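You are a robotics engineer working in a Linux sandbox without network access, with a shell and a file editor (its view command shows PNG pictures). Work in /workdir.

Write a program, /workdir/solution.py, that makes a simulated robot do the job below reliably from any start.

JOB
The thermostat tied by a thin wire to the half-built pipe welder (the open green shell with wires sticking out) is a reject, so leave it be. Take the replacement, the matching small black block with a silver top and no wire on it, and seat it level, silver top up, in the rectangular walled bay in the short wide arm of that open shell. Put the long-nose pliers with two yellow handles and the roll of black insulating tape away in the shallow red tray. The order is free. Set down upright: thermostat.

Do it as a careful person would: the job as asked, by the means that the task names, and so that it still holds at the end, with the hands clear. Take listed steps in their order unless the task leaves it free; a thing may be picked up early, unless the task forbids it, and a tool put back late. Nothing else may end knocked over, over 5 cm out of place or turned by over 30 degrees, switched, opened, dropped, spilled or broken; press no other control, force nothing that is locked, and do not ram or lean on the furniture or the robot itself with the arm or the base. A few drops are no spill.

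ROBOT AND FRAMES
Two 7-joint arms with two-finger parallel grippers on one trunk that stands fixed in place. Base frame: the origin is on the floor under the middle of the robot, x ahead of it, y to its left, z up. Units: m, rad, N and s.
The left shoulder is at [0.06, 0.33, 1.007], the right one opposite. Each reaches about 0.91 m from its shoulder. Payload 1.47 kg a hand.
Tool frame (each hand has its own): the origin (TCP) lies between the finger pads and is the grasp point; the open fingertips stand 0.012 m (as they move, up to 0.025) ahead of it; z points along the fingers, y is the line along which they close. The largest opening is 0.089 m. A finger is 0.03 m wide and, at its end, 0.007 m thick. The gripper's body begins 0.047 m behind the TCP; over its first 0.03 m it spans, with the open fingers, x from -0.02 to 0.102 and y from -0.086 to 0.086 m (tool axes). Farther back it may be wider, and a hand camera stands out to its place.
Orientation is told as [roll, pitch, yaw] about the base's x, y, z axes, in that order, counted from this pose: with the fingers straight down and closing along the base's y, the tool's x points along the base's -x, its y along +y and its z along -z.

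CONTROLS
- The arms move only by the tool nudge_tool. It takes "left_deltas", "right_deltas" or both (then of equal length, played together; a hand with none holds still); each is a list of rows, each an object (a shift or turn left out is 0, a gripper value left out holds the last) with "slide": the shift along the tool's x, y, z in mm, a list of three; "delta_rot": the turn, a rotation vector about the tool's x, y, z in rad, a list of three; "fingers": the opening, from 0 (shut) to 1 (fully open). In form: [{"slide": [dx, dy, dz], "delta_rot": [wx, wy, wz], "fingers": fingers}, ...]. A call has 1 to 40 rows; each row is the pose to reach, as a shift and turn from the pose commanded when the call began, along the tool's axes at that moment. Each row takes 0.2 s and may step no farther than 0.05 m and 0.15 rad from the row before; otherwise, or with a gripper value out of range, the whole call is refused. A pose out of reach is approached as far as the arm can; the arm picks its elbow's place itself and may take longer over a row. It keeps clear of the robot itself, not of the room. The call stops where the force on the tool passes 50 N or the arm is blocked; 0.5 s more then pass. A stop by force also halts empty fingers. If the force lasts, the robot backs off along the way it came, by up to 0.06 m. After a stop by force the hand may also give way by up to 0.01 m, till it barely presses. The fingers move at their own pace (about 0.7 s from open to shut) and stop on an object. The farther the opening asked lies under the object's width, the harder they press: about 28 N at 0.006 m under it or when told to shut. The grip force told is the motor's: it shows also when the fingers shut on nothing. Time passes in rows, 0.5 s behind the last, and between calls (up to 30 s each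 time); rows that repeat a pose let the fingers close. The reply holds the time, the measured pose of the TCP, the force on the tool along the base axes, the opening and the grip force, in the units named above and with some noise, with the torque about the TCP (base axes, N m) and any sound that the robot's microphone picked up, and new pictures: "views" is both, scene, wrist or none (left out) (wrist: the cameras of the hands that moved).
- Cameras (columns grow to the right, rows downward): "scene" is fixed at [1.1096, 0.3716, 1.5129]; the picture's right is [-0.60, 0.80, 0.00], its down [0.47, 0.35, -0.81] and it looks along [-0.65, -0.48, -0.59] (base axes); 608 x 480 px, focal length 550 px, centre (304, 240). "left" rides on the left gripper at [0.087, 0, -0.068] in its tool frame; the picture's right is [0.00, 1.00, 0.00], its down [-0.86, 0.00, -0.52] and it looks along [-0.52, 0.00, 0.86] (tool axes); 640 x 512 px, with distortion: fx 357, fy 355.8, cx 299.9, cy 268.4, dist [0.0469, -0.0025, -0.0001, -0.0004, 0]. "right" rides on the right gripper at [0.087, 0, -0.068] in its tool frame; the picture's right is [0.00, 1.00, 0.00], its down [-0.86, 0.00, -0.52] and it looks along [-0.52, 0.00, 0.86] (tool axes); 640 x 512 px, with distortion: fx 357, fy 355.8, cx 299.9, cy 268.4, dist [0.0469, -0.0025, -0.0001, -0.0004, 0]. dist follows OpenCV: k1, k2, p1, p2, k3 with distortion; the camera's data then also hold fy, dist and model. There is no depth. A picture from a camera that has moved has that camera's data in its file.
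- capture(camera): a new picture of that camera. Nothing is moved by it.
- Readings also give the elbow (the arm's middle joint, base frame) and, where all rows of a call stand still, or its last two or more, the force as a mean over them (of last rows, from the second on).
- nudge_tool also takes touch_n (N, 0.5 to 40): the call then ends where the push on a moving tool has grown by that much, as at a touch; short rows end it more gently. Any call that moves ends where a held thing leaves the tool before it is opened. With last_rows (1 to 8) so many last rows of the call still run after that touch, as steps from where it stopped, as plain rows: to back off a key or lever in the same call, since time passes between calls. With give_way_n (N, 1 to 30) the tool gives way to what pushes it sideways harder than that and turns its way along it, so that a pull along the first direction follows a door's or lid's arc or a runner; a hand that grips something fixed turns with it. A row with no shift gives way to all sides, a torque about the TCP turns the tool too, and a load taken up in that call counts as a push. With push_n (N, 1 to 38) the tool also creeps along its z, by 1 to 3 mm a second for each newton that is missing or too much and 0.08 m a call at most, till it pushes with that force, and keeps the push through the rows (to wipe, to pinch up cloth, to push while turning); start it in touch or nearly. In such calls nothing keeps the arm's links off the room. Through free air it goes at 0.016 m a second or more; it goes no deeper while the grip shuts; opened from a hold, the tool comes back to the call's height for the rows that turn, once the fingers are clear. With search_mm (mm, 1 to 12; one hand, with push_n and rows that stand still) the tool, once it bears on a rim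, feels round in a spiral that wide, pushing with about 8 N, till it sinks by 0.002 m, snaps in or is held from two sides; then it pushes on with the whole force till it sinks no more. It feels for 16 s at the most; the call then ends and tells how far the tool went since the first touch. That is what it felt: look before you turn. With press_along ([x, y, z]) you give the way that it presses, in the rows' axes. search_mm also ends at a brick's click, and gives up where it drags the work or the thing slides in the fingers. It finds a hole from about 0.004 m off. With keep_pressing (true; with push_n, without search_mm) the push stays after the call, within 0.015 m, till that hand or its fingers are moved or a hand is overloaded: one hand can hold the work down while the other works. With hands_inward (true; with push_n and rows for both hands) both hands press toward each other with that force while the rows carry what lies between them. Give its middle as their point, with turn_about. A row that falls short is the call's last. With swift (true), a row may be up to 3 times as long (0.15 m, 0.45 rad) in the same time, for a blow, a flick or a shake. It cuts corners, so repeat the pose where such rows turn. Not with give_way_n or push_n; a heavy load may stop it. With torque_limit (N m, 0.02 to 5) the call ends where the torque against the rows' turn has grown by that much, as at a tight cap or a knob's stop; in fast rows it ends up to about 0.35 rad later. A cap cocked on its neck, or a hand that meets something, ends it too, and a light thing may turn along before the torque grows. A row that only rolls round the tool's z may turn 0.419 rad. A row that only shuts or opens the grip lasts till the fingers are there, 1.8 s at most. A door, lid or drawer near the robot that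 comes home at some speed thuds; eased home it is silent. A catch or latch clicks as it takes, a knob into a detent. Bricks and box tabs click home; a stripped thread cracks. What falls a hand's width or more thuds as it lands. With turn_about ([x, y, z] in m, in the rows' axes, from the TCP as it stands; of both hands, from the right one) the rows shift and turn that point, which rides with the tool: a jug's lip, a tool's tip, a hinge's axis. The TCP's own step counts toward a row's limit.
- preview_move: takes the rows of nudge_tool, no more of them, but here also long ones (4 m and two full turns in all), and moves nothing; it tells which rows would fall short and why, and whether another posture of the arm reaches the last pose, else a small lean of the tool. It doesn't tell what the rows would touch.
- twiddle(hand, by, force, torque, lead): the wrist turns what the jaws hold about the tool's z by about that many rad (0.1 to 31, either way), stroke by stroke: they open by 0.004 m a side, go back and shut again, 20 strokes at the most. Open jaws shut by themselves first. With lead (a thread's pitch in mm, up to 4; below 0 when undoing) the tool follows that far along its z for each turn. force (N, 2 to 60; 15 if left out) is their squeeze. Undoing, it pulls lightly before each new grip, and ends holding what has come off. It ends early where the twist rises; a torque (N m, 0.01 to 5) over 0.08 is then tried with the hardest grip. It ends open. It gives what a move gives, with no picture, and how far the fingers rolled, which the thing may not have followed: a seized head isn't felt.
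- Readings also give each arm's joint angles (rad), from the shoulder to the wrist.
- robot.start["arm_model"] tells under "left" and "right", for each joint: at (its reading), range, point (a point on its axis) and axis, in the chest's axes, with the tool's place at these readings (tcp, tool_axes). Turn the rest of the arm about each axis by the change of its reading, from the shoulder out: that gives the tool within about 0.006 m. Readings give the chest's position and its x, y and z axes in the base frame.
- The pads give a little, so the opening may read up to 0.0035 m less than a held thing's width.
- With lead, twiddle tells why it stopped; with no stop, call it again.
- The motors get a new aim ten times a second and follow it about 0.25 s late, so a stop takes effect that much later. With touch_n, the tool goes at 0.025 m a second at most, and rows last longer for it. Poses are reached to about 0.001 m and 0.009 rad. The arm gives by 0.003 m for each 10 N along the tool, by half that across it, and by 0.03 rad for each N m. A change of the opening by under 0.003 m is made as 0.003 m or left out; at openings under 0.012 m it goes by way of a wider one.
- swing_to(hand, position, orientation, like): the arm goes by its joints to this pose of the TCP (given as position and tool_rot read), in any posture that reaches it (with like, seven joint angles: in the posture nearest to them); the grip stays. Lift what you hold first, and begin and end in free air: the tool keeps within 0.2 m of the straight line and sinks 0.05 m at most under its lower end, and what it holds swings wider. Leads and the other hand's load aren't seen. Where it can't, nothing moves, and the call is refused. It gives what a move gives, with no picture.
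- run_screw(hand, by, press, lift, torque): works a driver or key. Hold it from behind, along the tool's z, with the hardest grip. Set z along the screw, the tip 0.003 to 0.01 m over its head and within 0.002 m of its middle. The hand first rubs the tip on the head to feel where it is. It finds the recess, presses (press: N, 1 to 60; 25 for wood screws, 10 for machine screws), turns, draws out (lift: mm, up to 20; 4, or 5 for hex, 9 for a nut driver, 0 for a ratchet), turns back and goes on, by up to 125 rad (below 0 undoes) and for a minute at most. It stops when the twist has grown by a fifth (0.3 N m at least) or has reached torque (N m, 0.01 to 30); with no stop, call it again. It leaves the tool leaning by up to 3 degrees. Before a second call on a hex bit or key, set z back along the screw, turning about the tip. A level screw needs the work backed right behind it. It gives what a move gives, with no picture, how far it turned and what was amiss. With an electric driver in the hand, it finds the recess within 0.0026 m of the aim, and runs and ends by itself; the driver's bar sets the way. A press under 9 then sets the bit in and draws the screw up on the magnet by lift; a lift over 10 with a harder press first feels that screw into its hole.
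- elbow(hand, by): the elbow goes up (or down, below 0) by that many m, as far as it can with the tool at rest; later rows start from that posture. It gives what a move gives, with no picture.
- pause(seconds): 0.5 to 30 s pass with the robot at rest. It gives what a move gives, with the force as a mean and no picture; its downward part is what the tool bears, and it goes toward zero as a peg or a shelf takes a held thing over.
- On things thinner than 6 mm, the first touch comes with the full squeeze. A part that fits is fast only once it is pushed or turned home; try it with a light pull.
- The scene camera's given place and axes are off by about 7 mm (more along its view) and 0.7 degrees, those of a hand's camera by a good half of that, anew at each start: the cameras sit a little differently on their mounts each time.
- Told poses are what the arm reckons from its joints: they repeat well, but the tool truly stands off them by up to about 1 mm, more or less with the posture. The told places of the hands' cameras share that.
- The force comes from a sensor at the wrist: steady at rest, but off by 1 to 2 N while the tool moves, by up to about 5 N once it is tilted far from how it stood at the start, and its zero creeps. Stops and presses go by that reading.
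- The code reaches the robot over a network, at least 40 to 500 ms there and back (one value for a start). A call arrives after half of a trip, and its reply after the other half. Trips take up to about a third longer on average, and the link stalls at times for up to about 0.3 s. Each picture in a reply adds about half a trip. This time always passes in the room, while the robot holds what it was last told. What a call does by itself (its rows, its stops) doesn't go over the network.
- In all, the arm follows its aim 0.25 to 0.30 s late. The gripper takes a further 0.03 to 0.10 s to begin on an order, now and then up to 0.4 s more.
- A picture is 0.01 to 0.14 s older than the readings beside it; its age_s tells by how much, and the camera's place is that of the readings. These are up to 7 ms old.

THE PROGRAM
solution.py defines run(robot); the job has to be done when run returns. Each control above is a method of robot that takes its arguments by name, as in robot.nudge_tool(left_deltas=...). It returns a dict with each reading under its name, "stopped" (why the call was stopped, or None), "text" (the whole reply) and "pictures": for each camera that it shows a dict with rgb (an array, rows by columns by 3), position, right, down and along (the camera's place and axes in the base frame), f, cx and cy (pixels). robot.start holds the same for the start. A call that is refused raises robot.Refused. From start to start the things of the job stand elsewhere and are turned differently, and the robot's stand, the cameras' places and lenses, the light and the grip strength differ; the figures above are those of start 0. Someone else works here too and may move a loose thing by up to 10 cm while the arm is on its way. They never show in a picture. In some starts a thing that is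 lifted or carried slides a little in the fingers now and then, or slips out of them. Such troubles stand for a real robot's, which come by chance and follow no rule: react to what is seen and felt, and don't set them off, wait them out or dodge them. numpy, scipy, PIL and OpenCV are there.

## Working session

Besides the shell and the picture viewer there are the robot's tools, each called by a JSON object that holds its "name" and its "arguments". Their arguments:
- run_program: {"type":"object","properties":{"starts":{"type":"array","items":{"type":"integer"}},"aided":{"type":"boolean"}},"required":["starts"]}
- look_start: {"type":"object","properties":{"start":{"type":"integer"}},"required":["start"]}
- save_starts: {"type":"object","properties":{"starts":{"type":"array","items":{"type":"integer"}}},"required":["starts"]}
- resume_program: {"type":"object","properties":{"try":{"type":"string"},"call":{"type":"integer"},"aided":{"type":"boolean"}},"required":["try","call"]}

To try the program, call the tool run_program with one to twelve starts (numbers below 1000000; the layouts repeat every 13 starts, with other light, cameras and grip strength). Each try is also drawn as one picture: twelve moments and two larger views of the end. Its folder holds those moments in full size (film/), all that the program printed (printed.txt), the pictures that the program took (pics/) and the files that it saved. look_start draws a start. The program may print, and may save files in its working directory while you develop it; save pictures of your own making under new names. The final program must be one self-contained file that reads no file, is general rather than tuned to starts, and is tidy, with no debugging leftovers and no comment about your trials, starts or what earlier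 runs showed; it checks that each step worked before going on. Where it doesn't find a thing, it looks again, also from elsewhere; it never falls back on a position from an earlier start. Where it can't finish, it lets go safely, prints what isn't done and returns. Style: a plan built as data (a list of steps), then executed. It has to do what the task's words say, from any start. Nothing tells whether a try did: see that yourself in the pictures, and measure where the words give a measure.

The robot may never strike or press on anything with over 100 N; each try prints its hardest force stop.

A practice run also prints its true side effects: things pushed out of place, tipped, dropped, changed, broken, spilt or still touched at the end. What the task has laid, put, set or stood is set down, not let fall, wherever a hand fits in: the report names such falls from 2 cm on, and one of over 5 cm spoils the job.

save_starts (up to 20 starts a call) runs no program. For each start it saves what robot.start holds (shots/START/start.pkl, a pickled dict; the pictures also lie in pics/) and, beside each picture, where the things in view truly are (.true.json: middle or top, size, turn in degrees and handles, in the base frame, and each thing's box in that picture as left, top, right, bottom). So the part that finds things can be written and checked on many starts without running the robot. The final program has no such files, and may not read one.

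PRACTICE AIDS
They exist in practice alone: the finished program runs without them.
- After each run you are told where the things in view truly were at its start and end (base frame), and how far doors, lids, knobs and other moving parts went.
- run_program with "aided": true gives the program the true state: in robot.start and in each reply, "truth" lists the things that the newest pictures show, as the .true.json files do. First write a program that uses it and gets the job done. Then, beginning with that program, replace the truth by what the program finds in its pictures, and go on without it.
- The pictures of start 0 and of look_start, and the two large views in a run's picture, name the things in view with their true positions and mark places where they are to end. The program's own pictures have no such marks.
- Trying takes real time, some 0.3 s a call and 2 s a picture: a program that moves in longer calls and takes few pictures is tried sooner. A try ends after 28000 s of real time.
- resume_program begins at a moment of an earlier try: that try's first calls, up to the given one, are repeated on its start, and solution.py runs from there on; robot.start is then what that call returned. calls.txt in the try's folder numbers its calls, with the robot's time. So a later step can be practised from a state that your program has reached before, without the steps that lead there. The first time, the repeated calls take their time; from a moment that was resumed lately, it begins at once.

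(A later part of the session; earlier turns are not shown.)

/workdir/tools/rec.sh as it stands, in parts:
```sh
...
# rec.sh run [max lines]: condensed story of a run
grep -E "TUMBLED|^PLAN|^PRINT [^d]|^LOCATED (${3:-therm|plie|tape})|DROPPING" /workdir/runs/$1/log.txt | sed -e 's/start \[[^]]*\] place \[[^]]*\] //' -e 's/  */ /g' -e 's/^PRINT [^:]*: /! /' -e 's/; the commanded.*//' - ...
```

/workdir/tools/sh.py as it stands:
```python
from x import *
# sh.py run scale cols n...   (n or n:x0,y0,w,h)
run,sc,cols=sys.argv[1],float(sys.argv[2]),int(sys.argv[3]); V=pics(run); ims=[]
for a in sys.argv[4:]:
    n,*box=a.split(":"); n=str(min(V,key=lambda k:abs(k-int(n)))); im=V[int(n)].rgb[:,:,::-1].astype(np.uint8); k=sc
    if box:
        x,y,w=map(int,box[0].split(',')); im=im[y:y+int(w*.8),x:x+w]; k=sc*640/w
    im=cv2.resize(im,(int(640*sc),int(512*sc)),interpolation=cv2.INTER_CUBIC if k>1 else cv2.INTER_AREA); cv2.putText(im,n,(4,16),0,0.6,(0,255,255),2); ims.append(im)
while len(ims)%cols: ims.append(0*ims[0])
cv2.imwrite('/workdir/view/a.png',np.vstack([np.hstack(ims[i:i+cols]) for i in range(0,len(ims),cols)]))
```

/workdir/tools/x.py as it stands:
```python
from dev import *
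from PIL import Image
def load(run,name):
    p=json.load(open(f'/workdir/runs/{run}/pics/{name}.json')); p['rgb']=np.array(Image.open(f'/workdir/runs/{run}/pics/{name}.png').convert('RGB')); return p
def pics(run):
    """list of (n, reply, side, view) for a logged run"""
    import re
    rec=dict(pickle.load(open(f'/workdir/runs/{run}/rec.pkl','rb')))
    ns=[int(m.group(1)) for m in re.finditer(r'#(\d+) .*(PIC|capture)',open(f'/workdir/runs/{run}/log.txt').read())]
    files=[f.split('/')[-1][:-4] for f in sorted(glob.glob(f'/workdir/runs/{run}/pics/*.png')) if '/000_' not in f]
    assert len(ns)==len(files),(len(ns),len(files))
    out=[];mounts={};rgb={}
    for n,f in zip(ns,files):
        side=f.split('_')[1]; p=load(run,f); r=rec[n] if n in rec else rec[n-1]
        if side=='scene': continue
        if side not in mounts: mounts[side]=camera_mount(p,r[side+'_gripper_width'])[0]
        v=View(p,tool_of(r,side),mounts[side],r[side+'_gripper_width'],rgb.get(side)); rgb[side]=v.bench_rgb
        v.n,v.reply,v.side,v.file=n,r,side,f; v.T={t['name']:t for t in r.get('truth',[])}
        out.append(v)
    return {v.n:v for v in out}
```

{"name": "run_program", "arguments": {"starts": [111,114,115,116,105,106,110], "aided": true}}

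```text
start 111: the program ran to its end; ended at 263 s after 81 calls; force stops 0; side effects: none; picture: runs/026_start111/film.png
truly, at the start (base frame, m): spare thermostat middle [0.633, -0.05, 0.815], turned 75.0 degrees; thermostat bay of the half-built welder top [0.582, 0.179, 0.802], turned -73.0 degrees; long-nose pliers middle [0.731, -0.138, 0.805], turned -4.0 degrees; thermostat tray middle [0.768, -0.224, 0.817], turned -92.0 degrees; insulating tape middle [0.602, -0.255, 0.809], turned -144.0 degrees; cord brown core middle [0.611, 0.157, 0.822]; black lamp link middle [0.605, 0.181, 0.813]; short red lamp lead middle [0.614, 0.197, 0.826]; half-built pipe welder middle [0.589, 0.172, 0.82], turned -73.0 degrees; short lead sleeve middle [0.619, 0.205, 0.829], turned -23.0 degrees; rubber band middle [0.591, 0.245, 0.822]; bubble wrap middle [0.588, 0.272, 0.82], its own corners [[0.592, 0.319, 0.817], [0.612, 0.245, 0.827], [0.63, 0.233, 0.826], [0.6, 0.315, 0.809]], 44% lying open; long red lamp lead middle [0.652, 0.166, 0.825]; cord blue core middle [0.659, 0.147, 0.823]; splice sleeve middle [0.668, 0.163, 0.827], turned -23.0 degrees; taped sheet of dot stickers middle [0.532, 0.255, 0.754], its own corners [[0.518, 0.29, 0.72], [0.518, 0.22, 0.72], [0.548, 0.22, 0.788], [0.548, 0.29, 0.788]], 46% lying open
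truly, at the end (base frame, m): spare thermostat middle [0.581, 0.182, 0.817], turned 104.0 degrees; thermostat bay of the half-built welder top [0.582, 0.179, 0.802], turned -73.0 degrees; long-nose pliers middle [0.775, -0.24, 0.809], turned 28.0 degrees; thermostat tray middle [0.77, -0.227, 0.815], turned -94.0 degrees; insulating tape middle [0.739, -0.201, 0.813], turned -102.0 degrees; bubble wrap middle [0.594, 0.446, 0.813], its own corners [[0.598, 0.401, 0.819], [0.562, 0.469, 0.822], [0.555, 0.464, 0.808], [0.592, 0.401, 0.808]], 39% lying open; wrapped heating plate middle [0.595, 0.454, 0.811], turned 118.0 degrees; taped sheet of dot stickers middle [0.537, 0.36, 0.768], its own corners [[0.527, 0.38, 0.748], [0.527, 0.34, 0.748], [0.548, 0.34, 0.788], [0.548, 0.38, 0.788]], 53% lying open; steel stand foot middle [0.622, 0.373, 0.809], turned -63.0 degrees; bubble wrap middle [0.588, 0.272, 0.82], its own corners [[0.592, 0.319, 0.817], [0.612, 0.245, 0.827], [0.63, 0.233, 0.826], [0.6, 0.315, 0.809]], 44% lying open; rubber band middle [0.591, 0.245, 0.822]; flat heat sink middle [0.668, 0.408, 0.808], turned 36.0 degrees; wide sleeve middle [0.643, 0.344, 0.801], turned -33.0 degrees; smoothing paddle middle [0.666, 0.424, 0.82], turned 44.0 degrees; solder wire middle [0.694, 0.375, 0.82]; bossed heat sink middle [0.683, 0.374, 0.809], turned 45.0 degrees
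truly, parts that move: long-nose pliers moving arm turns from 0 (shut) to -14 (open) degrees: 0 at the start, -14 to 0 on the way, 0 at the end; meter mode key slides from 0 (shut) to 2 (open) mm: -0 at the start, -0 to -0 on the way, -0 at the end
done: seat the spare thermostat in the shell's bay
done: put the insulating tape in the red tray
done: put the long-nose pliers in the red tray

start 114: the program ran to its end; ended at 235 s after 74 calls; force stops 0; side effects: none; picture: runs/026_start114/film.png
truly, at the start (base frame, m): spare thermostat middle [0.657, 0.002, 0.815], turned -28.0 degrees; thermostat bay of the half-built welder top [0.632, 0.229, 0.802], turned -73.0 degrees; long-nose pliers middle [0.746, -0.066, 0.805], turned 174.0 degrees; thermostat tray middle [0.849, -0.18, 0.819], turned 104.0 degrees; insulating tape middle [0.63, -0.216, 0.809], turned 73.0 degrees; long-nose pliers moving arm middle [0.716, -0.084, 0.805], turned to 0.0 degrees (shut 0.0, open -14.0); cord brown core middle [0.661, 0.207, 0.822]; half-built pipe welder middle [0.639, 0.222, 0.82], turned -73.0 degrees; rubber band middle [0.641, 0.295, 0.822]; short red lamp lead middle [0.665, 0.247, 0.826]; finished welder flex middle [0.757, -0.345, 0.805]; short lead sleeve middle [0.669, 0.255, 0.829], turned -23.0 degrees; bubble wrap middle [0.638, 0.322, 0.82], its own corners [[0.642, 0.369, 0.817], [0.662, 0.295, 0.827], [0.68, 0.283, 0.826], [0.65, 0.365, 0.809]], 44% lying open; taped sheet of dot stickers middle [0.582, 0.305, 0.754], its own corners [[0.568, 0.34, 0.72], [0.568, 0.27, 0.72], [0.598, 0.27, 0.788], [0.598, 0.34, 0.788]], 46% lying open
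truly, at the end (base frame, m): spare thermostat middle [0.631, 0.228, 0.817], turned -78.0 degrees; thermostat bay of the half-built welder top [0.632, 0.229, 0.802], turned -73.0 degrees; long-nose pliers middle [0.84, -0.162, 0.81], turned -141.0 degrees; thermostat tray middle [0.848, -0.18, 0.817], turned 105.0 degrees; insulating tape middle [0.893, -0.18, 0.815], turned 69.0 degrees; rubber band middle [0.636, 0.521, 0.814]; bubble wrap middle [0.644, 0.496, 0.813], its own corners [[0.648, 0.451, 0.819], [0.612, 0.519, 0.822], [0.605, 0.514, 0.808], [0.642, 0.451, 0.808]], 39% lying open; taped sheet of dot stickers middle [0.587, 0.41, 0.768], its own corners [[0.577, 0.43, 0.748], [0.577, 0.39, 0.748], [0.598, 0.39, 0.788], [0.598, 0.43, 0.788]], 53% lying open; wrapped heating plate middle [0.645, 0.504, 0.811], turned 118.0 degrees; bubble wrap middle [0.638, 0.322, 0.82], its own corners [[0.642, 0.369, 0.817], [0.662, 0.295, 0.827], [0.68, 0.283, 0.826], [0.65, 0.365, 0.809]], 44% lying open; rubber band middle [0.641, 0.295, 0.822]; steel stand foot middle [0.672, 0.423, 0.809], turned -63.0 degrees; taped sheet of dot stickers middle [0.582, 0.305, 0.754], its own corners [[0.568, 0.34, 0.72], [0.568, 0.27, 0.72], [0.598, 0.27, 0.788], [0.598, 0.34, 0.788]], 46% lying open; half-built pipe welder middle [0.639, 0.222, 0.82], turned -73.0 degrees; wide sleeve middle [0.693, 0.394, 0.801], turned -33.0 degrees; flat heat sink middle [0.7, 0.535, 0.808], turned 45.0 degrees
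truly, parts that move: long-nose pliers moving arm turns from 0 (shut) to -14 (open) degrees: 0 at the start, -14 to 0 on the way, -0.4 at the end; finished welder dial turns from 0 (shut) to 240 (open) degrees: 0 at the start, 0 to 0 on the way, 0 at the end
seat the spare thermostat in the shell's bay: the left arm stopped in row 6 (left hand): the held thing left the tool; the commanded pose is now the measured one; looking again
done: seat the spare thermostat in the shell's bay
done: put the insulating tape in the red tray
done: put the long-nose pliers in the red tray

start 115: the program ran to its end; ended at 274 s after 82 calls; force stops 0; side effects: none; picture: runs/026_start115/film.png
truly, at the start (base frame, m): spare thermostat middle [0.637, 0.009, 0.815], turned -112.0 degrees; thermostat bay of the half-built welder top [0.632, 0.229, 0.802], turned -73.0 degrees; long-nose pliers middle [0.738, -0.078, 0.805], turned -176.0 degrees; thermostat tray middle [0.819, -0.167, 0.817], turned -90.0 degrees; insulating tape middle [0.912, -0.503, 0.811], turned 15.0 degrees; cord brown core middle [0.661, 0.207, 0.822]; half-built pipe welder middle [0.639, 0.222, 0.82], turned -73.0 degrees; short red lamp lead middle [0.665, 0.247, 0.826]; rubber band middle [0.641, 0.295, 0.822]; short lead sleeve middle [0.669, 0.255, 0.829], turned -23.0 degrees; bubble wrap middle [0.638, 0.322, 0.82], its own corners [[0.642, 0.369, 0.817], [0.662, 0.295, 0.827], [0.68, 0.283, 0.826], [0.65, 0.365, 0.809]], 44% lying open; long red lamp lead middle [0.702, 0.216, 0.825]; taped sheet of dot stickers middle [0.582, 0.305, 0.754], its own corners [[0.568, 0.34, 0.72], [0.568, 0.27, 0.72], [0.598, 0.27, 0.788], [0.598, 0.34, 0.788]], 46% lying open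; cord blue core middle [0.709, 0.197, 0.823]; splice sleeve middle [0.718, 0.213, 0.827], turned -23.0 degrees; thermostat capillary middle [0.703, 0.263, 0.823]
truly, at the end (base frame, m): spare thermostat middle [0.631, 0.227, 0.817], turned -74.0 degrees; thermostat bay of the half-built welder top [0.632, 0.229, 0.802], turned -73.0 degrees; long-nose pliers middle [0.816, -0.151, 0.809], turned -151.0 degrees; thermostat tray middle [0.819, -0.167, 0.815], turned -90.0 degrees; insulating tape middle [0.865, -0.182, 0.813], turned 0.0 degrees; bubble wrap middle [0.644, 0.496, 0.813], its own corners [[0.648, 0.451, 0.819], [0.612, 0.519, 0.822], [0.605, 0.514, 0.808], [0.642, 0.451, 0.808]], 39% lying open; taped sheet of dot stickers middle [0.587, 0.41, 0.768], its own corners [[0.577, 0.43, 0.748], [0.577, 0.39, 0.748], [0.598, 0.39, 0.788], [0.598, 0.43, 0.788]], 53% lying open; wrapped heating plate middle [0.645, 0.504, 0.811], turned 118.0 degrees; bubble wrap middle [0.638, 0.322, 0.82], its own corners [[0.642, 0.369, 0.817], [0.662, 0.295, 0.827], [0.68, 0.283, 0.826], [0.65, 0.365, 0.809]], 44% lying open; rubber band middle [0.641, 0.295, 0.822]; steel stand foot middle [0.672, 0.423, 0.809], turned -63.0 degrees; taped sheet of dot stickers middle [0.582, 0.305, 0.754], its own corners [[0.568, 0.34, 0.72], [0.568, 0.27, 0.72], [0.598, 0.27, 0.788], [0.598, 0.34, 0.788]], 46% lying open; half-built pipe welder middle [0.639, 0.222, 0.82], turned -73.0 degrees; wide sleeve middle [0.693, 0.394, 0.801], turned -33.0 degrees; flat heat sink middle [0.7, 0.535, 0.808], turned 45.0 degrees; short lead sleeve middle [0.669, 0.255, 0.829], turned -23.0 degrees
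truly, parts that move: long-nose pliers moving arm turns from 0 (shut) to -14 (open) degrees: 0 at the start, -14 to 0 on the way, 0 at the end; finished welder dial turns from 0 (shut) to 240 (open) degrees: 0 at the start, 0 to 0 on the way, 0 at the end; wire stripping pliers moving arm turns from 0 (shut) to -9 (open) degrees: 0 at the start, 0 to 0 on the way, 0 at the end
put the long-nose pliers in the red tray: the pliers is sliding out of the fingers; looking again
done: seat the spare thermostat in the shell's bay
done: put the insulating tape in the red tray
done: put the long-nose pliers in the red tray

start 116: the program ran to its end; ended at 235 s after 81 calls; force stops 0; side effects: none; picture: runs/026_start116/film.png
truly, at the start (base frame, m): spare thermostat middle [0.627, -0.084, 0.815], turned 163.0 degrees; thermostat bay of the half-built welder top [0.632, 0.229, 0.802], turned -73.0 degrees; long-nose pliers middle [0.684, -0.035, 0.805], turned -176.0 degrees; thermostat tray middle [0.835, -0.197, 0.821], turned 20.0 degrees; insulating tape middle [0.651, -0.21, 0.809], turned 38.0 degrees; cord brown core middle [0.667, 0.21, 0.823]; half-built pipe welder middle [0.639, 0.222, 0.82], turned -73.0 degrees; short red lamp lead middle [0.664, 0.248, 0.826]; rubber band middle [0.641, 0.295, 0.822]; short lead sleeve middle [0.669, 0.255, 0.829], turned -23.0 degrees; long-nose pliers moving arm middle [0.658, -0.058, 0.805], turned to 0.0 degrees (shut 0.0, open -14.0); bubble wrap middle [0.638, 0.322, 0.82], its own corners [[0.642, 0.369, 0.817], [0.662, 0.295, 0.827], [0.68, 0.283, 0.826], [0.65, 0.365, 0.809]], 44% lying open
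truly, at the end (base frame, m): spare thermostat middle [0.631, 0.232, 0.817], turned 102.0 degrees; thermostat bay of the half-built welder top [0.632, 0.229, 0.802], turned -73.0 degrees; long-nose pliers middle [0.839, -0.184, 0.81], turned 147.0 degrees; thermostat tray middle [0.833, -0.193, 0.816], turned 20.0 degrees; insulating tape middle [0.828, -0.237, 0.822], turned -6.0 degrees; bubble wrap middle [0.644, 0.497, 0.813], its own corners [[0.648, 0.451, 0.819], [0.612, 0.519, 0.822], [0.605, 0.514, 0.808], [0.642, 0.451, 0.808]], 39% lying open; taped sheet of dot stickers middle [0.587, 0.411, 0.768], its own corners [[0.577, 0.431, 0.748], [0.577, 0.391, 0.748], [0.598, 0.391, 0.788], [0.598, 0.431, 0.788]], 53% lying open; bubble wrap middle [0.638, 0.322, 0.82], its own corners [[0.642, 0.369, 0.817], [0.662, 0.295, 0.827], [0.68, 0.283, 0.826], [0.65, 0.365, 0.809]], 44% lying open; rubber band middle [0.641, 0.295, 0.822]; steel stand foot middle [0.672, 0.423, 0.809], turned -63.0 degrees; taped sheet of dot stickers middle [0.582, 0.305, 0.754], its own corners [[0.568, 0.34, 0.72], [0.568, 0.27, 0.72], [0.598, 0.27, 0.788], [0.598, 0.34, 0.788]], 46% lying open; half-built pipe welder middle [0.639, 0.222, 0.82], turned -73.0 degrees; wide sleeve middle [0.693, 0.394, 0.801], turned -33.0 degrees; short lead sleeve middle [0.669, 0.255, 0.829], turned -23.0 degrees; short red lamp lead middle [0.664, 0.248, 0.826]; flat heat sink middle [0.718, 0.458, 0.808], turned 36.0 degrees
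truly, parts that move: long-nose pliers moving arm turns from 0 (shut) to -14 (open) degrees: 0 at the start, -14 to 0 on the way, 0 at the end; finished welder dial turns from 0 (shut) to 240 (open) degrees: 0 at the start, 0 to 0 on the way, 0 at the end
done: seat the spare thermostat in the shell's bay
done: put the insulating tape in the red tray
done: put the long-nose pliers in the red tray

start 105: the program ran to its end; ended at 232 s after 75 calls; force stops 0; side effects: none; picture: runs/026_start105/film.png
truly, at the start (base frame, m): spare thermostat middle [0.586, -0.013, 0.815], turned 55.0 degrees; thermostat bay of the half-built welder top [0.582, 0.229, 0.802], turned -73.0 degrees; long-nose pliers middle [0.642, -0.078, 0.805], turned -178.0 degrees; thermostat tray middle [0.8, -0.188, 0.818], turned -1.0 degrees; insulating tape middle [0.721, -0.316, 0.813], turned 125.0 degrees; cord brown core middle [0.611, 0.207, 0.822]; short red lamp lead middle [0.615, 0.247, 0.826]; half-built pipe welder middle [0.589, 0.222, 0.82], turned -73.0 degrees; short lead sleeve middle [0.619, 0.255, 0.829], turned -23.0 degrees; rubber band middle [0.591, 0.295, 0.822]; long red lamp lead middle [0.652, 0.216, 0.825]; bubble wrap middle [0.588, 0.322, 0.82], its own corners [[0.592, 0.369, 0.817], [0.612, 0.295, 0.827], [0.63, 0.283, 0.826], [0.6, 0.365, 0.809]], 44% lying open; cord blue core middle [0.659, 0.197, 0.823]; long-nose pliers moving arm middle [0.615, -0.1, 0.805], turned to 0.0 degrees (shut 0.0, open -14.0); splice sleeve middle [0.668, 0.213, 0.827], turned -23.0 degrees; thermostat capillary middle [0.653, 0.263, 0.823]
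truly, at the end (base frame, m): spare thermostat middle [0.582, 0.227, 0.817], turned -77.0 degrees; thermostat bay of the half-built welder top [0.582, 0.229, 0.802], turned -73.0 degrees; long-nose pliers middle [0.796, -0.185, 0.814], turned -121.0 degrees; thermostat tray middle [0.8, -0.188, 0.818], turned -1.0 degrees; insulating tape middle [0.783, -0.147, 0.815], turned 49.0 degrees; bubble wrap middle [0.594, 0.496, 0.813], its own corners [[0.598, 0.451, 0.819], [0.562, 0.519, 0.822], [0.555, 0.514, 0.808], [0.592, 0.451, 0.808]], 39% lying open; wrapped heating plate middle [0.595, 0.504, 0.811], turned 118.0 degrees; taped sheet of dot stickers middle [0.537, 0.41, 0.768], its own corners [[0.527, 0.43, 0.748], [0.527, 0.39, 0.748], [0.548, 0.39, 0.788], [0.548, 0.43, 0.788]], 53% lying open; bubble wrap middle [0.588, 0.322, 0.82], its own corners [[0.592, 0.369, 0.817], [0.612, 0.295, 0.827], [0.63, 0.283, 0.826], [0.6, 0.365, 0.809]], 44% lying open; steel stand foot middle [0.622, 0.423, 0.809], turned -63.0 degrees; rubber band middle [0.591, 0.295, 0.822]; wide sleeve middle [0.643, 0.394, 0.801], turned -33.0 degrees; half-built pipe welder middle [0.589, 0.222, 0.82], turned -73.0 degrees; flat heat sink middle [0.65, 0.535, 0.808], turned 45.0 degrees; taped sheet of dot stickers middle [0.532, 0.305, 0.754], its own corners [[0.518, 0.34, 0.72], [0.518, 0.27, 0.72], [0.548, 0.27, 0.788], [0.548, 0.34, 0.788]], 46% lying open; flat heat sink middle [0.668, 0.458, 0.808], turned 36.0 degrees
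truly, parts that move: long-nose pliers moving arm turns from 0 (shut) to -14 (open) degrees: 0 at the start, -14 to 0 on the way, 0 at the end
seat the spare thermostat in the shell's bay: the fingers did not close on the thermostat; looking again
done: seat the spare thermostat in the shell's bay
done: put the insulating tape in the red tray
done: put the long-nose pliers in the red tray

start 106: the program ran to its end; ended at 298 s after 100 calls; force stops 0; side effects: none; picture: runs/026_start106/film.png
truly, at the start (base frame, m): spare thermostat middle [0.532, 0.051, 0.815], turned -93.0 degrees; thermostat bay of the half-built welder top [0.532, 0.229, 0.802], turned -73.0 degrees; long-nose pliers middle [0.621, -0.081, 0.805], turned 179.0 degrees; thermostat tray middle [0.718, -0.213, 0.817], turned -20.0 degrees; insulating tape middle [0.569, -0.4, 0.809], turned -118.0 degrees; long-nose pliers moving arm middle [0.593, -0.102, 0.805], turned to 0.0 degrees (shut 0.0, open -14.0); cord brown core middle [0.561, 0.207, 0.822]; black lamp link middle [0.555, 0.231, 0.813]; short red lamp lead middle [0.565, 0.247, 0.826]; short lead sleeve middle [0.569, 0.255, 0.829], turned -23.0 degrees; half-built pipe welder middle [0.539, 0.222, 0.82], turned -73.0 degrees; cord grommet middle [0.616, 0.106, 0.808], turned -76.0 degrees; cord blue core middle [0.609, 0.197, 0.823]; long red lamp lead middle [0.602, 0.216, 0.825]; splice sleeve middle [0.618, 0.213, 0.827], turned -23.0 degrees; rubber band middle [0.541, 0.295, 0.822]
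truly, at the end (base frame, m): spare thermostat middle [0.531, 0.227, 0.817], turned -75.0 degrees; thermostat bay of the half-built welder top [0.532, 0.229, 0.802], turned -73.0 degrees; long-nose pliers middle [0.728, -0.197, 0.815], turned -138.0 degrees; thermostat tray middle [0.727, -0.203, 0.818], turned -22.0 degrees; insulating tape middle [0.72, -0.161, 0.815], turned -78.0 degrees; bubble wrap middle [0.544, 0.497, 0.813], its own corners [[0.548, 0.451, 0.819], [0.512, 0.519, 0.822], [0.505, 0.514, 0.808], [0.542, 0.451, 0.808]], 39% lying open; wrapped heating plate middle [0.545, 0.504, 0.811], turned 118.0 degrees; bubble wrap middle [0.538, 0.322, 0.82], its own corners [[0.542, 0.369, 0.817], [0.562, 0.295, 0.827], [0.58, 0.283, 0.826], [0.55, 0.365, 0.809]], 44% lying open; steel stand foot middle [0.572, 0.423, 0.809], turned -63.0 degrees; taped sheet of dot stickers middle [0.487, 0.41, 0.768], its own corners [[0.477, 0.43, 0.748], [0.477, 0.39, 0.748], [0.498, 0.39, 0.788], [0.498, 0.43, 0.788]], 53% lying open; rubber band middle [0.541, 0.295, 0.822]; wide sleeve middle [0.593, 0.394, 0.801], turned -33.0 degrees; flat heat sink middle [0.618, 0.458, 0.808], turned 36.0 degrees; half-built pipe welder middle [0.539, 0.222, 0.82], turned -73.0 degrees; smoothing paddle middle [0.616, 0.474, 0.82], turned 44.0 degrees; solder wire middle [0.644, 0.425, 0.82]
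truly, parts that move: long-nose pliers moving arm turns from 0 (shut) to -14 (open) degrees: 0 at the start, -14 to 0 on the way, 0 at the end; finished welder dial turns from 0 (shut) to 240 (open) degrees: 0 at the start, 0 to 0 on the way, 0 at the end
put the long-nose pliers in the red tray: the right arm stopped in row 7 (right hand): the held thing left the tool; the commanded pose is now the measured one; looking again
put the long-nose pliers in the red tray: the fingers met something beside the pliers; looking again
done: seat the spare thermostat in the shell's bay
done: put the insulating tape in the red tray
done: put the long-nose pliers in the red tray

start 110: the program ran to its end; ended at 246 s after 77 calls; force stops 0; side effects: none; picture: runs/026_start110/film.png
truly, at the start (base frame, m): spare thermostat middle [0.521, 0.041, 0.815], turned 55.0 degrees; thermostat bay of the half-built welder top [0.532, 0.229, 0.802], turned -73.0 degrees; long-nose pliers middle [0.592, -0.078, 0.805], turned -178.0 degrees; thermostat tray middle [0.763, -0.188, 0.819], turned 2.0 degrees; insulating tape middle [0.541, -0.158, 0.809], turned 4.0 degrees; cord brown core middle [0.561, 0.207, 0.822]; black lamp link middle [0.555, 0.231, 0.813]; short red lamp lead middle [0.564, 0.248, 0.826]; short lead sleeve middle [0.569, 0.255, 0.829], turned -23.0 degrees; half-built pipe welder middle [0.539, 0.222, 0.82], turned -73.0 degrees; rubber band middle [0.541, 0.295, 0.822]; long red lamp lead middle [0.602, 0.216, 0.825]; cord blue core middle [0.609, 0.197, 0.823]; splice sleeve middle [0.618, 0.213, 0.827], turned -23.0 degrees; bubble wrap middle [0.538, 0.322, 0.82], its own corners [[0.542, 0.369, 0.817], [0.562, 0.295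, 0.827], [0.58, 0.283, 0.826], [0.55, 0.365, 0.809]], 44% lying open; cord grommet middle [0.616, 0.106, 0.808], turned -76.0 degrees
truly, at the end (base frame, m): spare thermostat middle [0.531, 0.23, 0.817], turned 102.0 degrees; thermostat bay of the half-built welder top [0.532, 0.229, 0.802], turned -73.0 degrees; long-nose pliers middle [0.759, -0.188, 0.811], turned -122.0 degrees; thermostat tray middle [0.764, -0.189, 0.815], turned 2.0 degrees; insulating tape middle [0.745, -0.151, 0.813], turned 5.0 degrees; bubble wrap middle [0.544, 0.497, 0.813], its own corners [[0.548, 0.451, 0.819], [0.512, 0.519, 0.822], [0.505, 0.514, 0.808], [0.542, 0.451, 0.808]], 39% lying open; wrapped heating plate middle [0.545, 0.504, 0.811], turned 118.0 degrees; bubble wrap middle [0.538, 0.322, 0.82], its own corners [[0.542, 0.369, 0.817], [0.562, 0.295, 0.827], [0.58, 0.283, 0.826], [0.55, 0.365, 0.809]], 44% lying open; steel stand foot middle [0.572, 0.423, 0.809], turned -63.0 degrees; taped sheet of dot stickers middle [0.487, 0.411, 0.768], its own corners [[0.477, 0.431, 0.748], [0.477, 0.391, 0.748], [0.498, 0.391, 0.788], [0.498, 0.431, 0.788]], 53% lying open; rubber band middle [0.541, 0.295, 0.822]; wide sleeve middle [0.593, 0.394, 0.801], turned -33.0 degrees; flat heat sink middle [0.6, 0.536, 0.808], turned 45.0 degrees; flat heat sink middle [0.618, 0.458, 0.808], turned 36.0 degrees; half-built pipe welder middle [0.539, 0.222, 0.82], turned -73.0 degrees; smoothing paddle middle [0.616, 0.474, 0.82], turned 44.0 degrees
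truly, parts that move: long-nose pliers moving arm turns from 0 (shut) to -14 (open) degrees: 0 at the start, -14 to 0 on the way, 0 at the end
seat the spare thermostat in the shell's bay: the fingers did not close on the thermostat; looking again
done: seat the spare thermostat in the shell's bay
done: put the insulating tape in the red tray
done: put the long-nose pliers in the red tray
```

```bash
cd /workdir; for s in 114 115 105 106 110 116; do echo "== $s"; grep -E "^PRINT [^d]|^    held|^LOCATED (therm|tape)|^PLAN" runs/026_start$s/log.txt | sed -e 's/start \[[^]]*\] place \[[^]]*\] //' -e 's/  */ /g' -e 's/^PRINT [^:]*: /! /' -e 's/; the commanded.*//' -e 's/ at \[.*//' -e 's/gaps.*//' -e 's/^LOCATED/L/'| cut -c1-130; done; echo; grep -E "^    held" runs/025_start0/log.txt | cut -c1-100
```

```text
== 114
L thermostat [655.5 2.6 800.5 0. 152. ] TRUE [0.657, 0.002, 0.815] yaw -28.0 tilt 0 [0.8, 0.83]
PLAN thermostat left Bay cost 4.2 pads [ 0. 0. 26.] open 16 lean -0>0 tilt 0>0 
! the left arm stopped in row 6 (left hand): the held thing left the tool
L thermostat [648.9 -0.8 800.7 0.1 165.9] TRUE [0.65, -0.001, 0.815] yaw -14.0 tilt 0 [0.8, 0.83]
PLAN thermostat left Bay cost 4.0 pads [ 0. 0. 26.] open 16 lean -0>0 tilt 0>0 
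 held thermostat support 0.91 moved [-0.1 -0.1 0.1 -0.4 31. 22.1]
 held thermostat support 0.88 moved [ 0.1 0.2 -0.1 -0. -21.3 -3.6]
L thermostat [631.2 228.8 802.6 0. 101.8] TRUE [0.631, 0.228, 0.817] yaw -78.0 tilt 0 [0.802, 0.833]
L tape [ 629.8 -216.7 798.9 0.2 0. ] TRUE [0.63, -0.216, 0.809] yaw 73.0 tilt 0 [0.8, 0.819]
PLAN tape right Tray cost 19.2 pads [ 0. 0. 11.] open 78 lean 38>37 tilt 0>3 
 held tape support 0.95 moved [ 0.2 0.2 0.7 -0.7 21. 0.9]
 held tape support 0.96 moved [ 0.2 -0.1 1. -0.1 15. 0. ]
L tape [ 892.8 -180.5 803.7 2.2 -0. ] TRUE [0.893, -0.18, 0.815] yaw 69.0 tilt 2 [0.804, 0.826]
PLAN pliers right Tray cost 8.0 pads [-62. 0. 4.5] open 61 lean 28>25 tilt 0>2 
 held pliers support 0.77 moved [ 0.7 0. -2. 0. 34.4 -3.1]
 held pliers support 0.78 moved [ 0.1 -0.1 -0.3 0.1 21.3 5.5]
L thermostat [631.2 228.7 802.7 0.1 101.6] TRUE [0.631, 0.228, 0.817] yaw -78.0 tilt 0 [0.802, 0.833]
L tape [ 892.2 -179. 805.6 3.9 0.2] TRUE [0.893, -0.18, 0.815] yaw 69.0 tilt 1 [0.805, 0.825]
== 115
L thermostat [637.3 9.5 800.4 0. 68. ] TRUE [0.637, 0.009, 0.815] yaw -112.0 tilt 0 [0.8, 0.83]
PLAN thermostat left Bay cost 2.8 pads [ 0. 0. 26.] open 16 lean 0>0 tilt 0>0 
 held thermostat support 0.91 moved [ 0. -0. 0.1 -0. 23.9 -7.6]
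 held thermostat support 0.87 moved [ 0.1 -0. 0.3 -0.6 -19.6 -16.2]
L thermostat [631.1 227.5 803. 0. 105.8] TRUE [0.631, 0.227, 0.817] yaw -74.0 tilt 0 [0.802, 0.833]
L tape [ 911.6 -501.7 799.5 1.7 0. ] TRUE [0.912, -0.503, 0.811] yaw 15.0 tilt 178 [0.8, 0.821]
PLAN tape right Tray cost 19.6 pads [ 0. 0. 13.8] open 78 lean 49>50 tilt 2>1 
 held tape support 0.97 moved [-0. 0.2 -1.4 -0. -6.1 -0.1]
 held tape support 0.99 moved [ 0.2 -0.1 -1.1 -0. 2.8 -0. ]
L tape [ 864.3 -181.5 801. 0.4 -0. ] TRUE [0.865, -0.182, 0.813] yaw 0.0 tilt 180 [0.804, 0.823]
PLAN pliers right Tray cost 3.5 pads [-62. 0. 4.5] open 61 lean 21>20 tilt 0>1 
 held pliers support 0.74 moved [ 0.7 0.1 -2.3 0. 57.5 3.2]
! the pliers is sliding out of the fingers; looking again
PLAN pliers right Tray cost 3.5 pads [-62. 0. 4.5] open 61 lean 21>20 tilt 0>1 
 held pliers support 0.74 moved [ 0.2 0.1 -2.5 0. 37.4 1.8]
 held pliers support 0.76 moved [-0. -0. -0.3 0.1 16.4 2.2]
L thermostat [631.2 227.9 803. 0. 105.9] TRUE [0.631, 0.227, 0.817] yaw -74.0 tilt 0 [0.802, 0.833]
L tape [ 864.2 -181.2 801.2 0.3 -0. ] TRUE [0.865, -0.182, 0.813] yaw 0.0 tilt 180 [0.804, 0.823]
== 105
L thermostat [584.9 -15.2 800.3 0. 55.7] TRUE [0.586, -0.013, 0.815] yaw 55.0 tilt 0 [0.8, 0.83]
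PLAN thermostat left Bay cost 3.1 pads [ 0. 0. 26.] open 16 lean -0>0 tilt 0>0 
! the fingers did not close on the thermostat; looking again
L thermostat [593.5 84.2 800.3 0. 59.9] TRUE [0.594, 0.086, 0.815] yaw 60.0 tilt 0 [0.8, 0.83]
PLAN thermostat left Bay cost 3.4 pads [ 0. 0. 26.] open 16 lean -0>0 tilt 0>0 
 held thermostat support 0.94 moved [ 0. 0. -0.3 -0.3 14.5 11.9]
 held thermostat support 0.87 moved [ 0.1 0. 0.2 0.6 -14.4 15.7]
L thermostat [581.7 227.2 802.9 0. 102.4] TRUE [0.582, 0.227, 0.817] yaw -77.0 tilt 0 [0.802, 0.833]
L tape [ 720.5 -316.1 800.5 0.1 -0. ] TRUE [0.721, -0.316, 0.813] yaw 125.0 tilt 6 [0.799, 0.827]
PLAN tape right Tray cost 16.5 pads [ 0. 0. 13.8] open 78 lean 25>26 tilt 0>2 
 held tape support 0.97 moved [-0.1 -0.2 -0.1 0.5 -3.8 -0.2]
 held tape support 0.96 moved [ 0.1 -0.1 1. -1.2 19.9 1.1]
L tape [ 782.4 -149.4 806.4 6.7 -0.6] TRUE [0.784, -0.148, 0.815] yaw 49.0 tilt 2 [0.804, 0.826]
PLAN pliers right Tray cost 4.3 pads [-62. 0. 4.5] open 61 lean 14>12 tilt 0>2 
 held pliers support 0.70 moved [ -0.2 0.1 -1.5 -0.1 18.4 -11.5]
 held pliers support 0.73 moved [-0.1 -0.1 -0.4 -0.1 16.3 5. ]
L thermostat [581.9 227.3 803.1 0. 102.4] TRUE [0.582, 0.227, 0.817] yaw -77.0 tilt 0 [0.802, 0.833]
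L tape [ 782.2 -147.2 806.1 2.9 0.3] TRUE [0.783, -0.147, 0.815] yaw 49.0 tilt 2 [0.804, 0.826]
== 106
L thermostat [532.1 52. 800.5 0. 86.7] TRUE [0.532, 0.051, 0.815] yaw -93.0 tilt 0 [0.8, 0.83]
PLAN thermostat left Bay cost 3.0 pads [ 0. 0. 26.] open 16 lean -0>0 tilt 0>0 
 held thermostat support 0.94 moved [ 0. 0. -0.4 -0.4 21.5 -1.3]
 held thermostat support 0.89 moved [ 0.1 0.2 0.2 0.6 -22.6 2.9]
L thermostat [531.2 228.1 803.4 0. 104.4] TRUE [0.531, 0.227, 0.817] yaw -75.0 tilt 0 [0.802, 0.833]
L tape [ 569.6 -400.1 799.7 0.1 0. ] TRUE [0.569, -0.4, 0.809] yaw -118.0 tilt 0 [0.8, 0.819]
PLAN tape right Tray cost 6.7 pads [ 0. 0. 13.8] open 78 lean 6>7 tilt 0>1 
 held tape support 0.95 moved [-0.2 0.2 0.9 -0.3 15.4 1.5]
 held tape support 0.95 moved [ 0.1 -0.4 0.1 0.3 7.6 -0.1]
L tape [ 716.6 -173.6 804.7 0.9 0. ] TRUE [0.716, -0.173, 0.815] yaw -79.0 tilt 1 [0.804, 0.825]
PLAN pliers right Tray cost 5.1 pads [-62. 0. 4.5] open 61 lean 7>8 tilt 0>1 
 held pliers support 0.70 moved [ -0.1 0.2 -0.6 -0.1 19.8 -14.4]
! the right arm stopped in row 7 (right hand): the held thing left the tool
PLAN pliers right Tray cost 21.3 pads [-82. 0. 4.5] open 53 lean -0>-1 tilt 0>1 
! the fingers met something beside the pliers; looking again
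PLAN pliers right Bench cost 10.5 pads [0. 0. 8.8] open 25 lean -0>-1 tilt 4>4 
PLAN pliers right Tray cost 5.1 pads [-62. 0. 4.5] open 61 lean 7>8 tilt 0>1 
 held pliers support 0.70 moved [-0.2 -0.1 -0.3 0.2 -3.1 -0. ]
 held pliers support 0.76 moved [-0.1 -0. -0.3 0.1 5.5 3.4]
L thermostat [531.1 228.1 803.4 0. 104.5] TRUE [0.531, 0.227, 0.817] yaw -75.0 tilt 0 [0.802, 0.833]
L tape [ 720.4 -161.4 805.5 2.1 0. ] TRUE [0.72, -0.161, 0.815] yaw -78.0 tilt 3 [0.804, 0.827]
== 110
L thermostat [519.6 39.9 800.3 0.1 54.9] TRUE [0.521, 0.041, 0.815] yaw 55.0 tilt 0 [0.8, 0.83]
PLAN thermostat left Bay cost 3.4 pads [ 0. 0. 26.] open 16 lean -0>0 tilt 0>0 
! the fingers did not close on the thermostat; looking again
L thermostat [576.8 -23.7 800.1 0. 56.9] TRUE [0.578, -0.023, 0.815] yaw 57.0 tilt 0 [0.8, 0.83]
PLAN thermostat left Bay cost 3.4 pads [ 0. 0. 26.] open 16 lean 0>0 tilt 0>0 
 held thermostat support 0.90 moved [ 0.2 -0. 0.4 0.5 28.5 20.7]
 held thermostat support 0.87 moved [ -0. -0.1 -0. -0.7 -29.1 -13.3]
L thermostat [530.7 228.6 802.8 0. 101.9] TRUE [0.531, 0.23, 0.817] yaw 102.0 tilt 0 [0.802, 0.833]
L tape [ 541.1 -157.9 799.2 0.3 -0. ] TRUE [0.541, -0.158, 0.809] yaw 4.0 tilt 0 [0.8, 0.819]
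PLAN tape right Tray cost 9.5 pads [ 0. 0. 11.] open 78 lean 13>10 tilt 0>2 
 held tape support 0.96 moved [ 0. 0. -0.2 0.1 30. -0.2]
 held tape support 0.94 moved [ 0. -0. 0. 0.2 3.4 -0.1]
L tape [ 745.1 -150. 804.8 1.8 -0. ] TRUE [0.745, -0.151, 0.814] yaw 5.0 tilt 0 [0.804, 0.824]
PLAN pliers right Tray cost 4.8 pads [-62. 0. 4.5] open 61 lean 7>7 tilt 0>0 
 held pliers support 0.72 moved [-0.1 0.1 -1.3 -0.1 25.9 -7.7]
 held pliers support 0.74 moved [ -0.3 -0.1 0. 0.3 -16.7 8.3]
L thermostat [530.9 228.5 802.9 0. 101.9] TRUE [0.531, 0.23, 0.817] yaw 102.0 tilt 0 [0.802, 0.833]
L tape [ 745.8 -150.6 804.9 2.1 -0.3] TRUE [0.745, -0.151, 0.813] yaw 5.0 tilt 0 [0.804, 0.823]
== 116
L thermostat [627.3 -83.8 800.2 0.1 162.7] TRUE [0.627, -0.084, 0.815] yaw 163.0 tilt 0 [0.8, 0.83]
PLAN thermostat right Bench cost 8.3 pads [ 0. 0. 17.2] open 43 lean 17>17 tilt 0>0 
L thermostat [633.5 28.1 800.3 0.1 162.9] TRUE [0.633, 0.028, 0.815] yaw 163.0 tilt 0 [0.8, 0.83]
PLAN thermostat left Bay cost 2.9 pads [ 0. 0. 26.] open 16 lean -0>-0 tilt 0>0 
 held thermostat support 0.85 moved [ 0.1 -0. 0. 0.4 10.6 25.8]
 held thermostat support 0.89 moved [ 0.2 -0. -0.2 -0.1 -20.2 -11.6]
L thermostat [630.2 230.4 802.5 0. 101.8] TRUE [0.631, 0.232, 0.817] yaw 102.0 tilt 0 [0.802, 0.833]
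L tape [ 651.1 -209.3 799. 0.3 0. ] TRUE [0.651, -0.21, 0.809] yaw 38.0 tilt 0 [0.8, 0.819]
PLAN tape right Tray cost 23.5 pads [ 0. 0. 11.] open 78 lean 32>29 tilt 0>5 
 held tape support 0.95 moved [-0. 0.2 -0.4 -1.1 6.5 0.3]
 held tape support 0.96 moved [ 0.2 -0.2 0.3 -0.3 31.3 0.2]
L tape [ 828.2 -234.4 814.6 13.5 -1.1] TRUE [0.829, -0.238, 0.823] yaw -6.0 tilt 13 [0.806, 0.84]
PLAN pliers right Tray cost 8.2 pads [-62. 0. 4.5] open 61 lean 27>26 tilt 0>2 
 held pliers support 0.77 moved [ 0.3 0.1 -0.8 0. 21.7 -14.9]
 held pliers support 0.79 moved [ 0.1 -0.1 -0.1 0. 7. 7.7]
L thermostat [630.3 230.5 802.6 0.1 101.9] TRUE [0.631, 0.232, 0.817] yaw 102.0 tilt 0 [0.802, 0.833]
L tape [ 829.4 -237.5 814.1 3.8 0.2] TRUE [0.828, -0.237, 0.822] yaw -6.0 tilt 13 [0.805, 0.838]

    held thermostat support 0.94 moved [-0.2  0.   1.1  0.8 31.1 10.4] at [523.3  77.6 839.9   1.5 -
    held thermostat support 0.89 moved [ -0.   -0.1  -0.    0.4 -27.1  -5.8] at [515.8 172.3 838.1  
```

```bash
cd /workdir; awk '/^PLAN tape/{c++} c>=1' runs/026_start116/log.txt | sed -e 's/ q \[[^]]*\] el [0-9.]*//' -e 's/nudge //' -e 's/  */ /g' | cut -c1-190 | head -24; grep PIC runs/026_start116/log.txt | awk '{print $1}' | tr '\n' ' '
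```

```text
PLAN tape right Tray cost 23.5 pads [ 0. 0. 11.] open 78 lean 32>29 tilt 0>5 start [ 651.1 -209.3 799. 0.3 15. ] place [ 827.9 -237.3 810.1 4.7 -25.2] gaps pick 87.2 place 2.0 body 9.4 4.0s
 #40 131.1 r n=5 [0.6373, -0.2138, 0.8785] w 0.0784 0.0 F [0.0, 0.3, 0.2] PIC 
 refit tape support 0.99 moved [ -0.9 -0.5 -0.1 -11.2 2.4 -0. ] TRUE [0.651, -0.21, 0.809] yaw 38.0 tilt 0 [0.8, 0.819]
 #41 132.2 r n=2 [0.6496, -0.21, 0.8581] w 0.0784 0.0 F [0.1, 0.3, 0.5] 
 #42 134.3 r n=7 [0.6499, -0.2097, 0.8281] w 0.0784 0.0 F [-0.1, 0.4, 0.0] touch 
 #43 136.1 r n=1 [0.6495, -0.2106, 0.8279] w 0.0616 27.6 F [-0.1, 0.2, 0.0] 
 #44 138.4 r n=8 [0.6493, -0.21, 0.8794] w 0.0616 28.2 F [-0.1, 0.4, -0.2] PIC 
 held tape support 0.95 moved [-0. 0.2 -0.4 -1.1 6.5 0.3] at [ 650.2 -210. 850. 0.8 15.3] 0.1s TRUE [0.651, -0.21, 0.861] yaw 38.0 tilt 0 [0.852, 0.871]
 #45 141.3 r n=11 [0.8317, -0.2349, 0.8821] w 0.0616 27.4 F [-0.1, 0.0, -0.5] PIC 
 held tape support 0.96 moved [ 0.2 -0.2 0.3 -0.3 31.3 0.2] at [ 830.3 -236.3 853. 5.9 -25.1] 0.1s TRUE [0.832, -0.236, 0.864] yaw -2.0 tilt 4 [0.851, 0.876]
 refit tray support 0.97 moved [ -0.4 0.2 -0.3 1.9 -14.5 3.3] TRUE [0.835, -0.197, 0.821] yaw 20.0 tilt 4 [0.8, 0.842]
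 #46 144.0 r n=9 [0.8288, -0.235, 0.8488] w 0.0616 27.7 F [0.4, 0.0, -0.3] touch 
 #47 146.2 r n=8 [0.8277, -0.2355, 0.8389] w 0.0616 28.2 F [0.1, 0.5, 2.2] touch 
SET DOWN tape off [-0.1 0.2 0.3 -1. 0.6 -1.7] tips 3.5
 #48 147.2 r n=1 [0.8277, -0.2356, 0.8377] w 0.0664 0.1 F [0.0, 0.0, 0.0] 
 #49 148.7 r n=4 [0.8276, -0.2366, 0.8849] w 0.0664 0.1 F [0.0, -0.2, -0.3] 
 #50 150.5 r n=6 [0.7646, -0.2084, 0.9917] w 0.0364 0.0 F [0.2, 0.5, 0.1] PIC 
 spot tray r=0.03 0.2s 0.99*0.99 [ 832.8 -192.9 802.1 2.4 20.2]
 spot tape r=0.025 0.1s 0.96*0.95 [ 829.1 -239.2 804.7 3. -0. ]
LOCATED tray [ 832.8 -192.9 802.1 2.4 20.2] TRUE [0.833, -0.193, 0.817] yaw 20.0 tilt 2 [0.8, 0.834]
 #51 152.1 r n=3 [0.7694, -0.2468, 0.9448] w 0.0364 0.0 F [0.1, 0.2, 0.3] PIC 
 spot tape r=0.03 0.1s 0.95*0.93 [ 828.6 -238.8 806.5 1.9 -0. ]
 #52 153.5 r n=3 [0.7615, -0.1861, 0.9453] w 0.0364 0.0 F [0.0, 0.0, 0.2] PIC 
 aslant tape support 0.97 at [ 828.2 -234.4 814.6 13.5 -1.1] 3.0s TRUE [0.829, -0.238, 0.823] yaw -6.0 tilt 13 [0.806, 0.84]
#2 #4 #5 #6 #8 #12 #19 #20 #21 #22 #26 #27 #34 #35 #36 #38 #39 #40 #44 #45 #50 #51 #52 #53 #54 #55 #61 #62 #67 #68 #69 #71 #72 #73 #75 #76 #77 #78 #79 #80 
```

```bash
cd /workdir/tools; python sh.py 026_start116 0.8 3 38 51 79
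```

```text
(no output)
```

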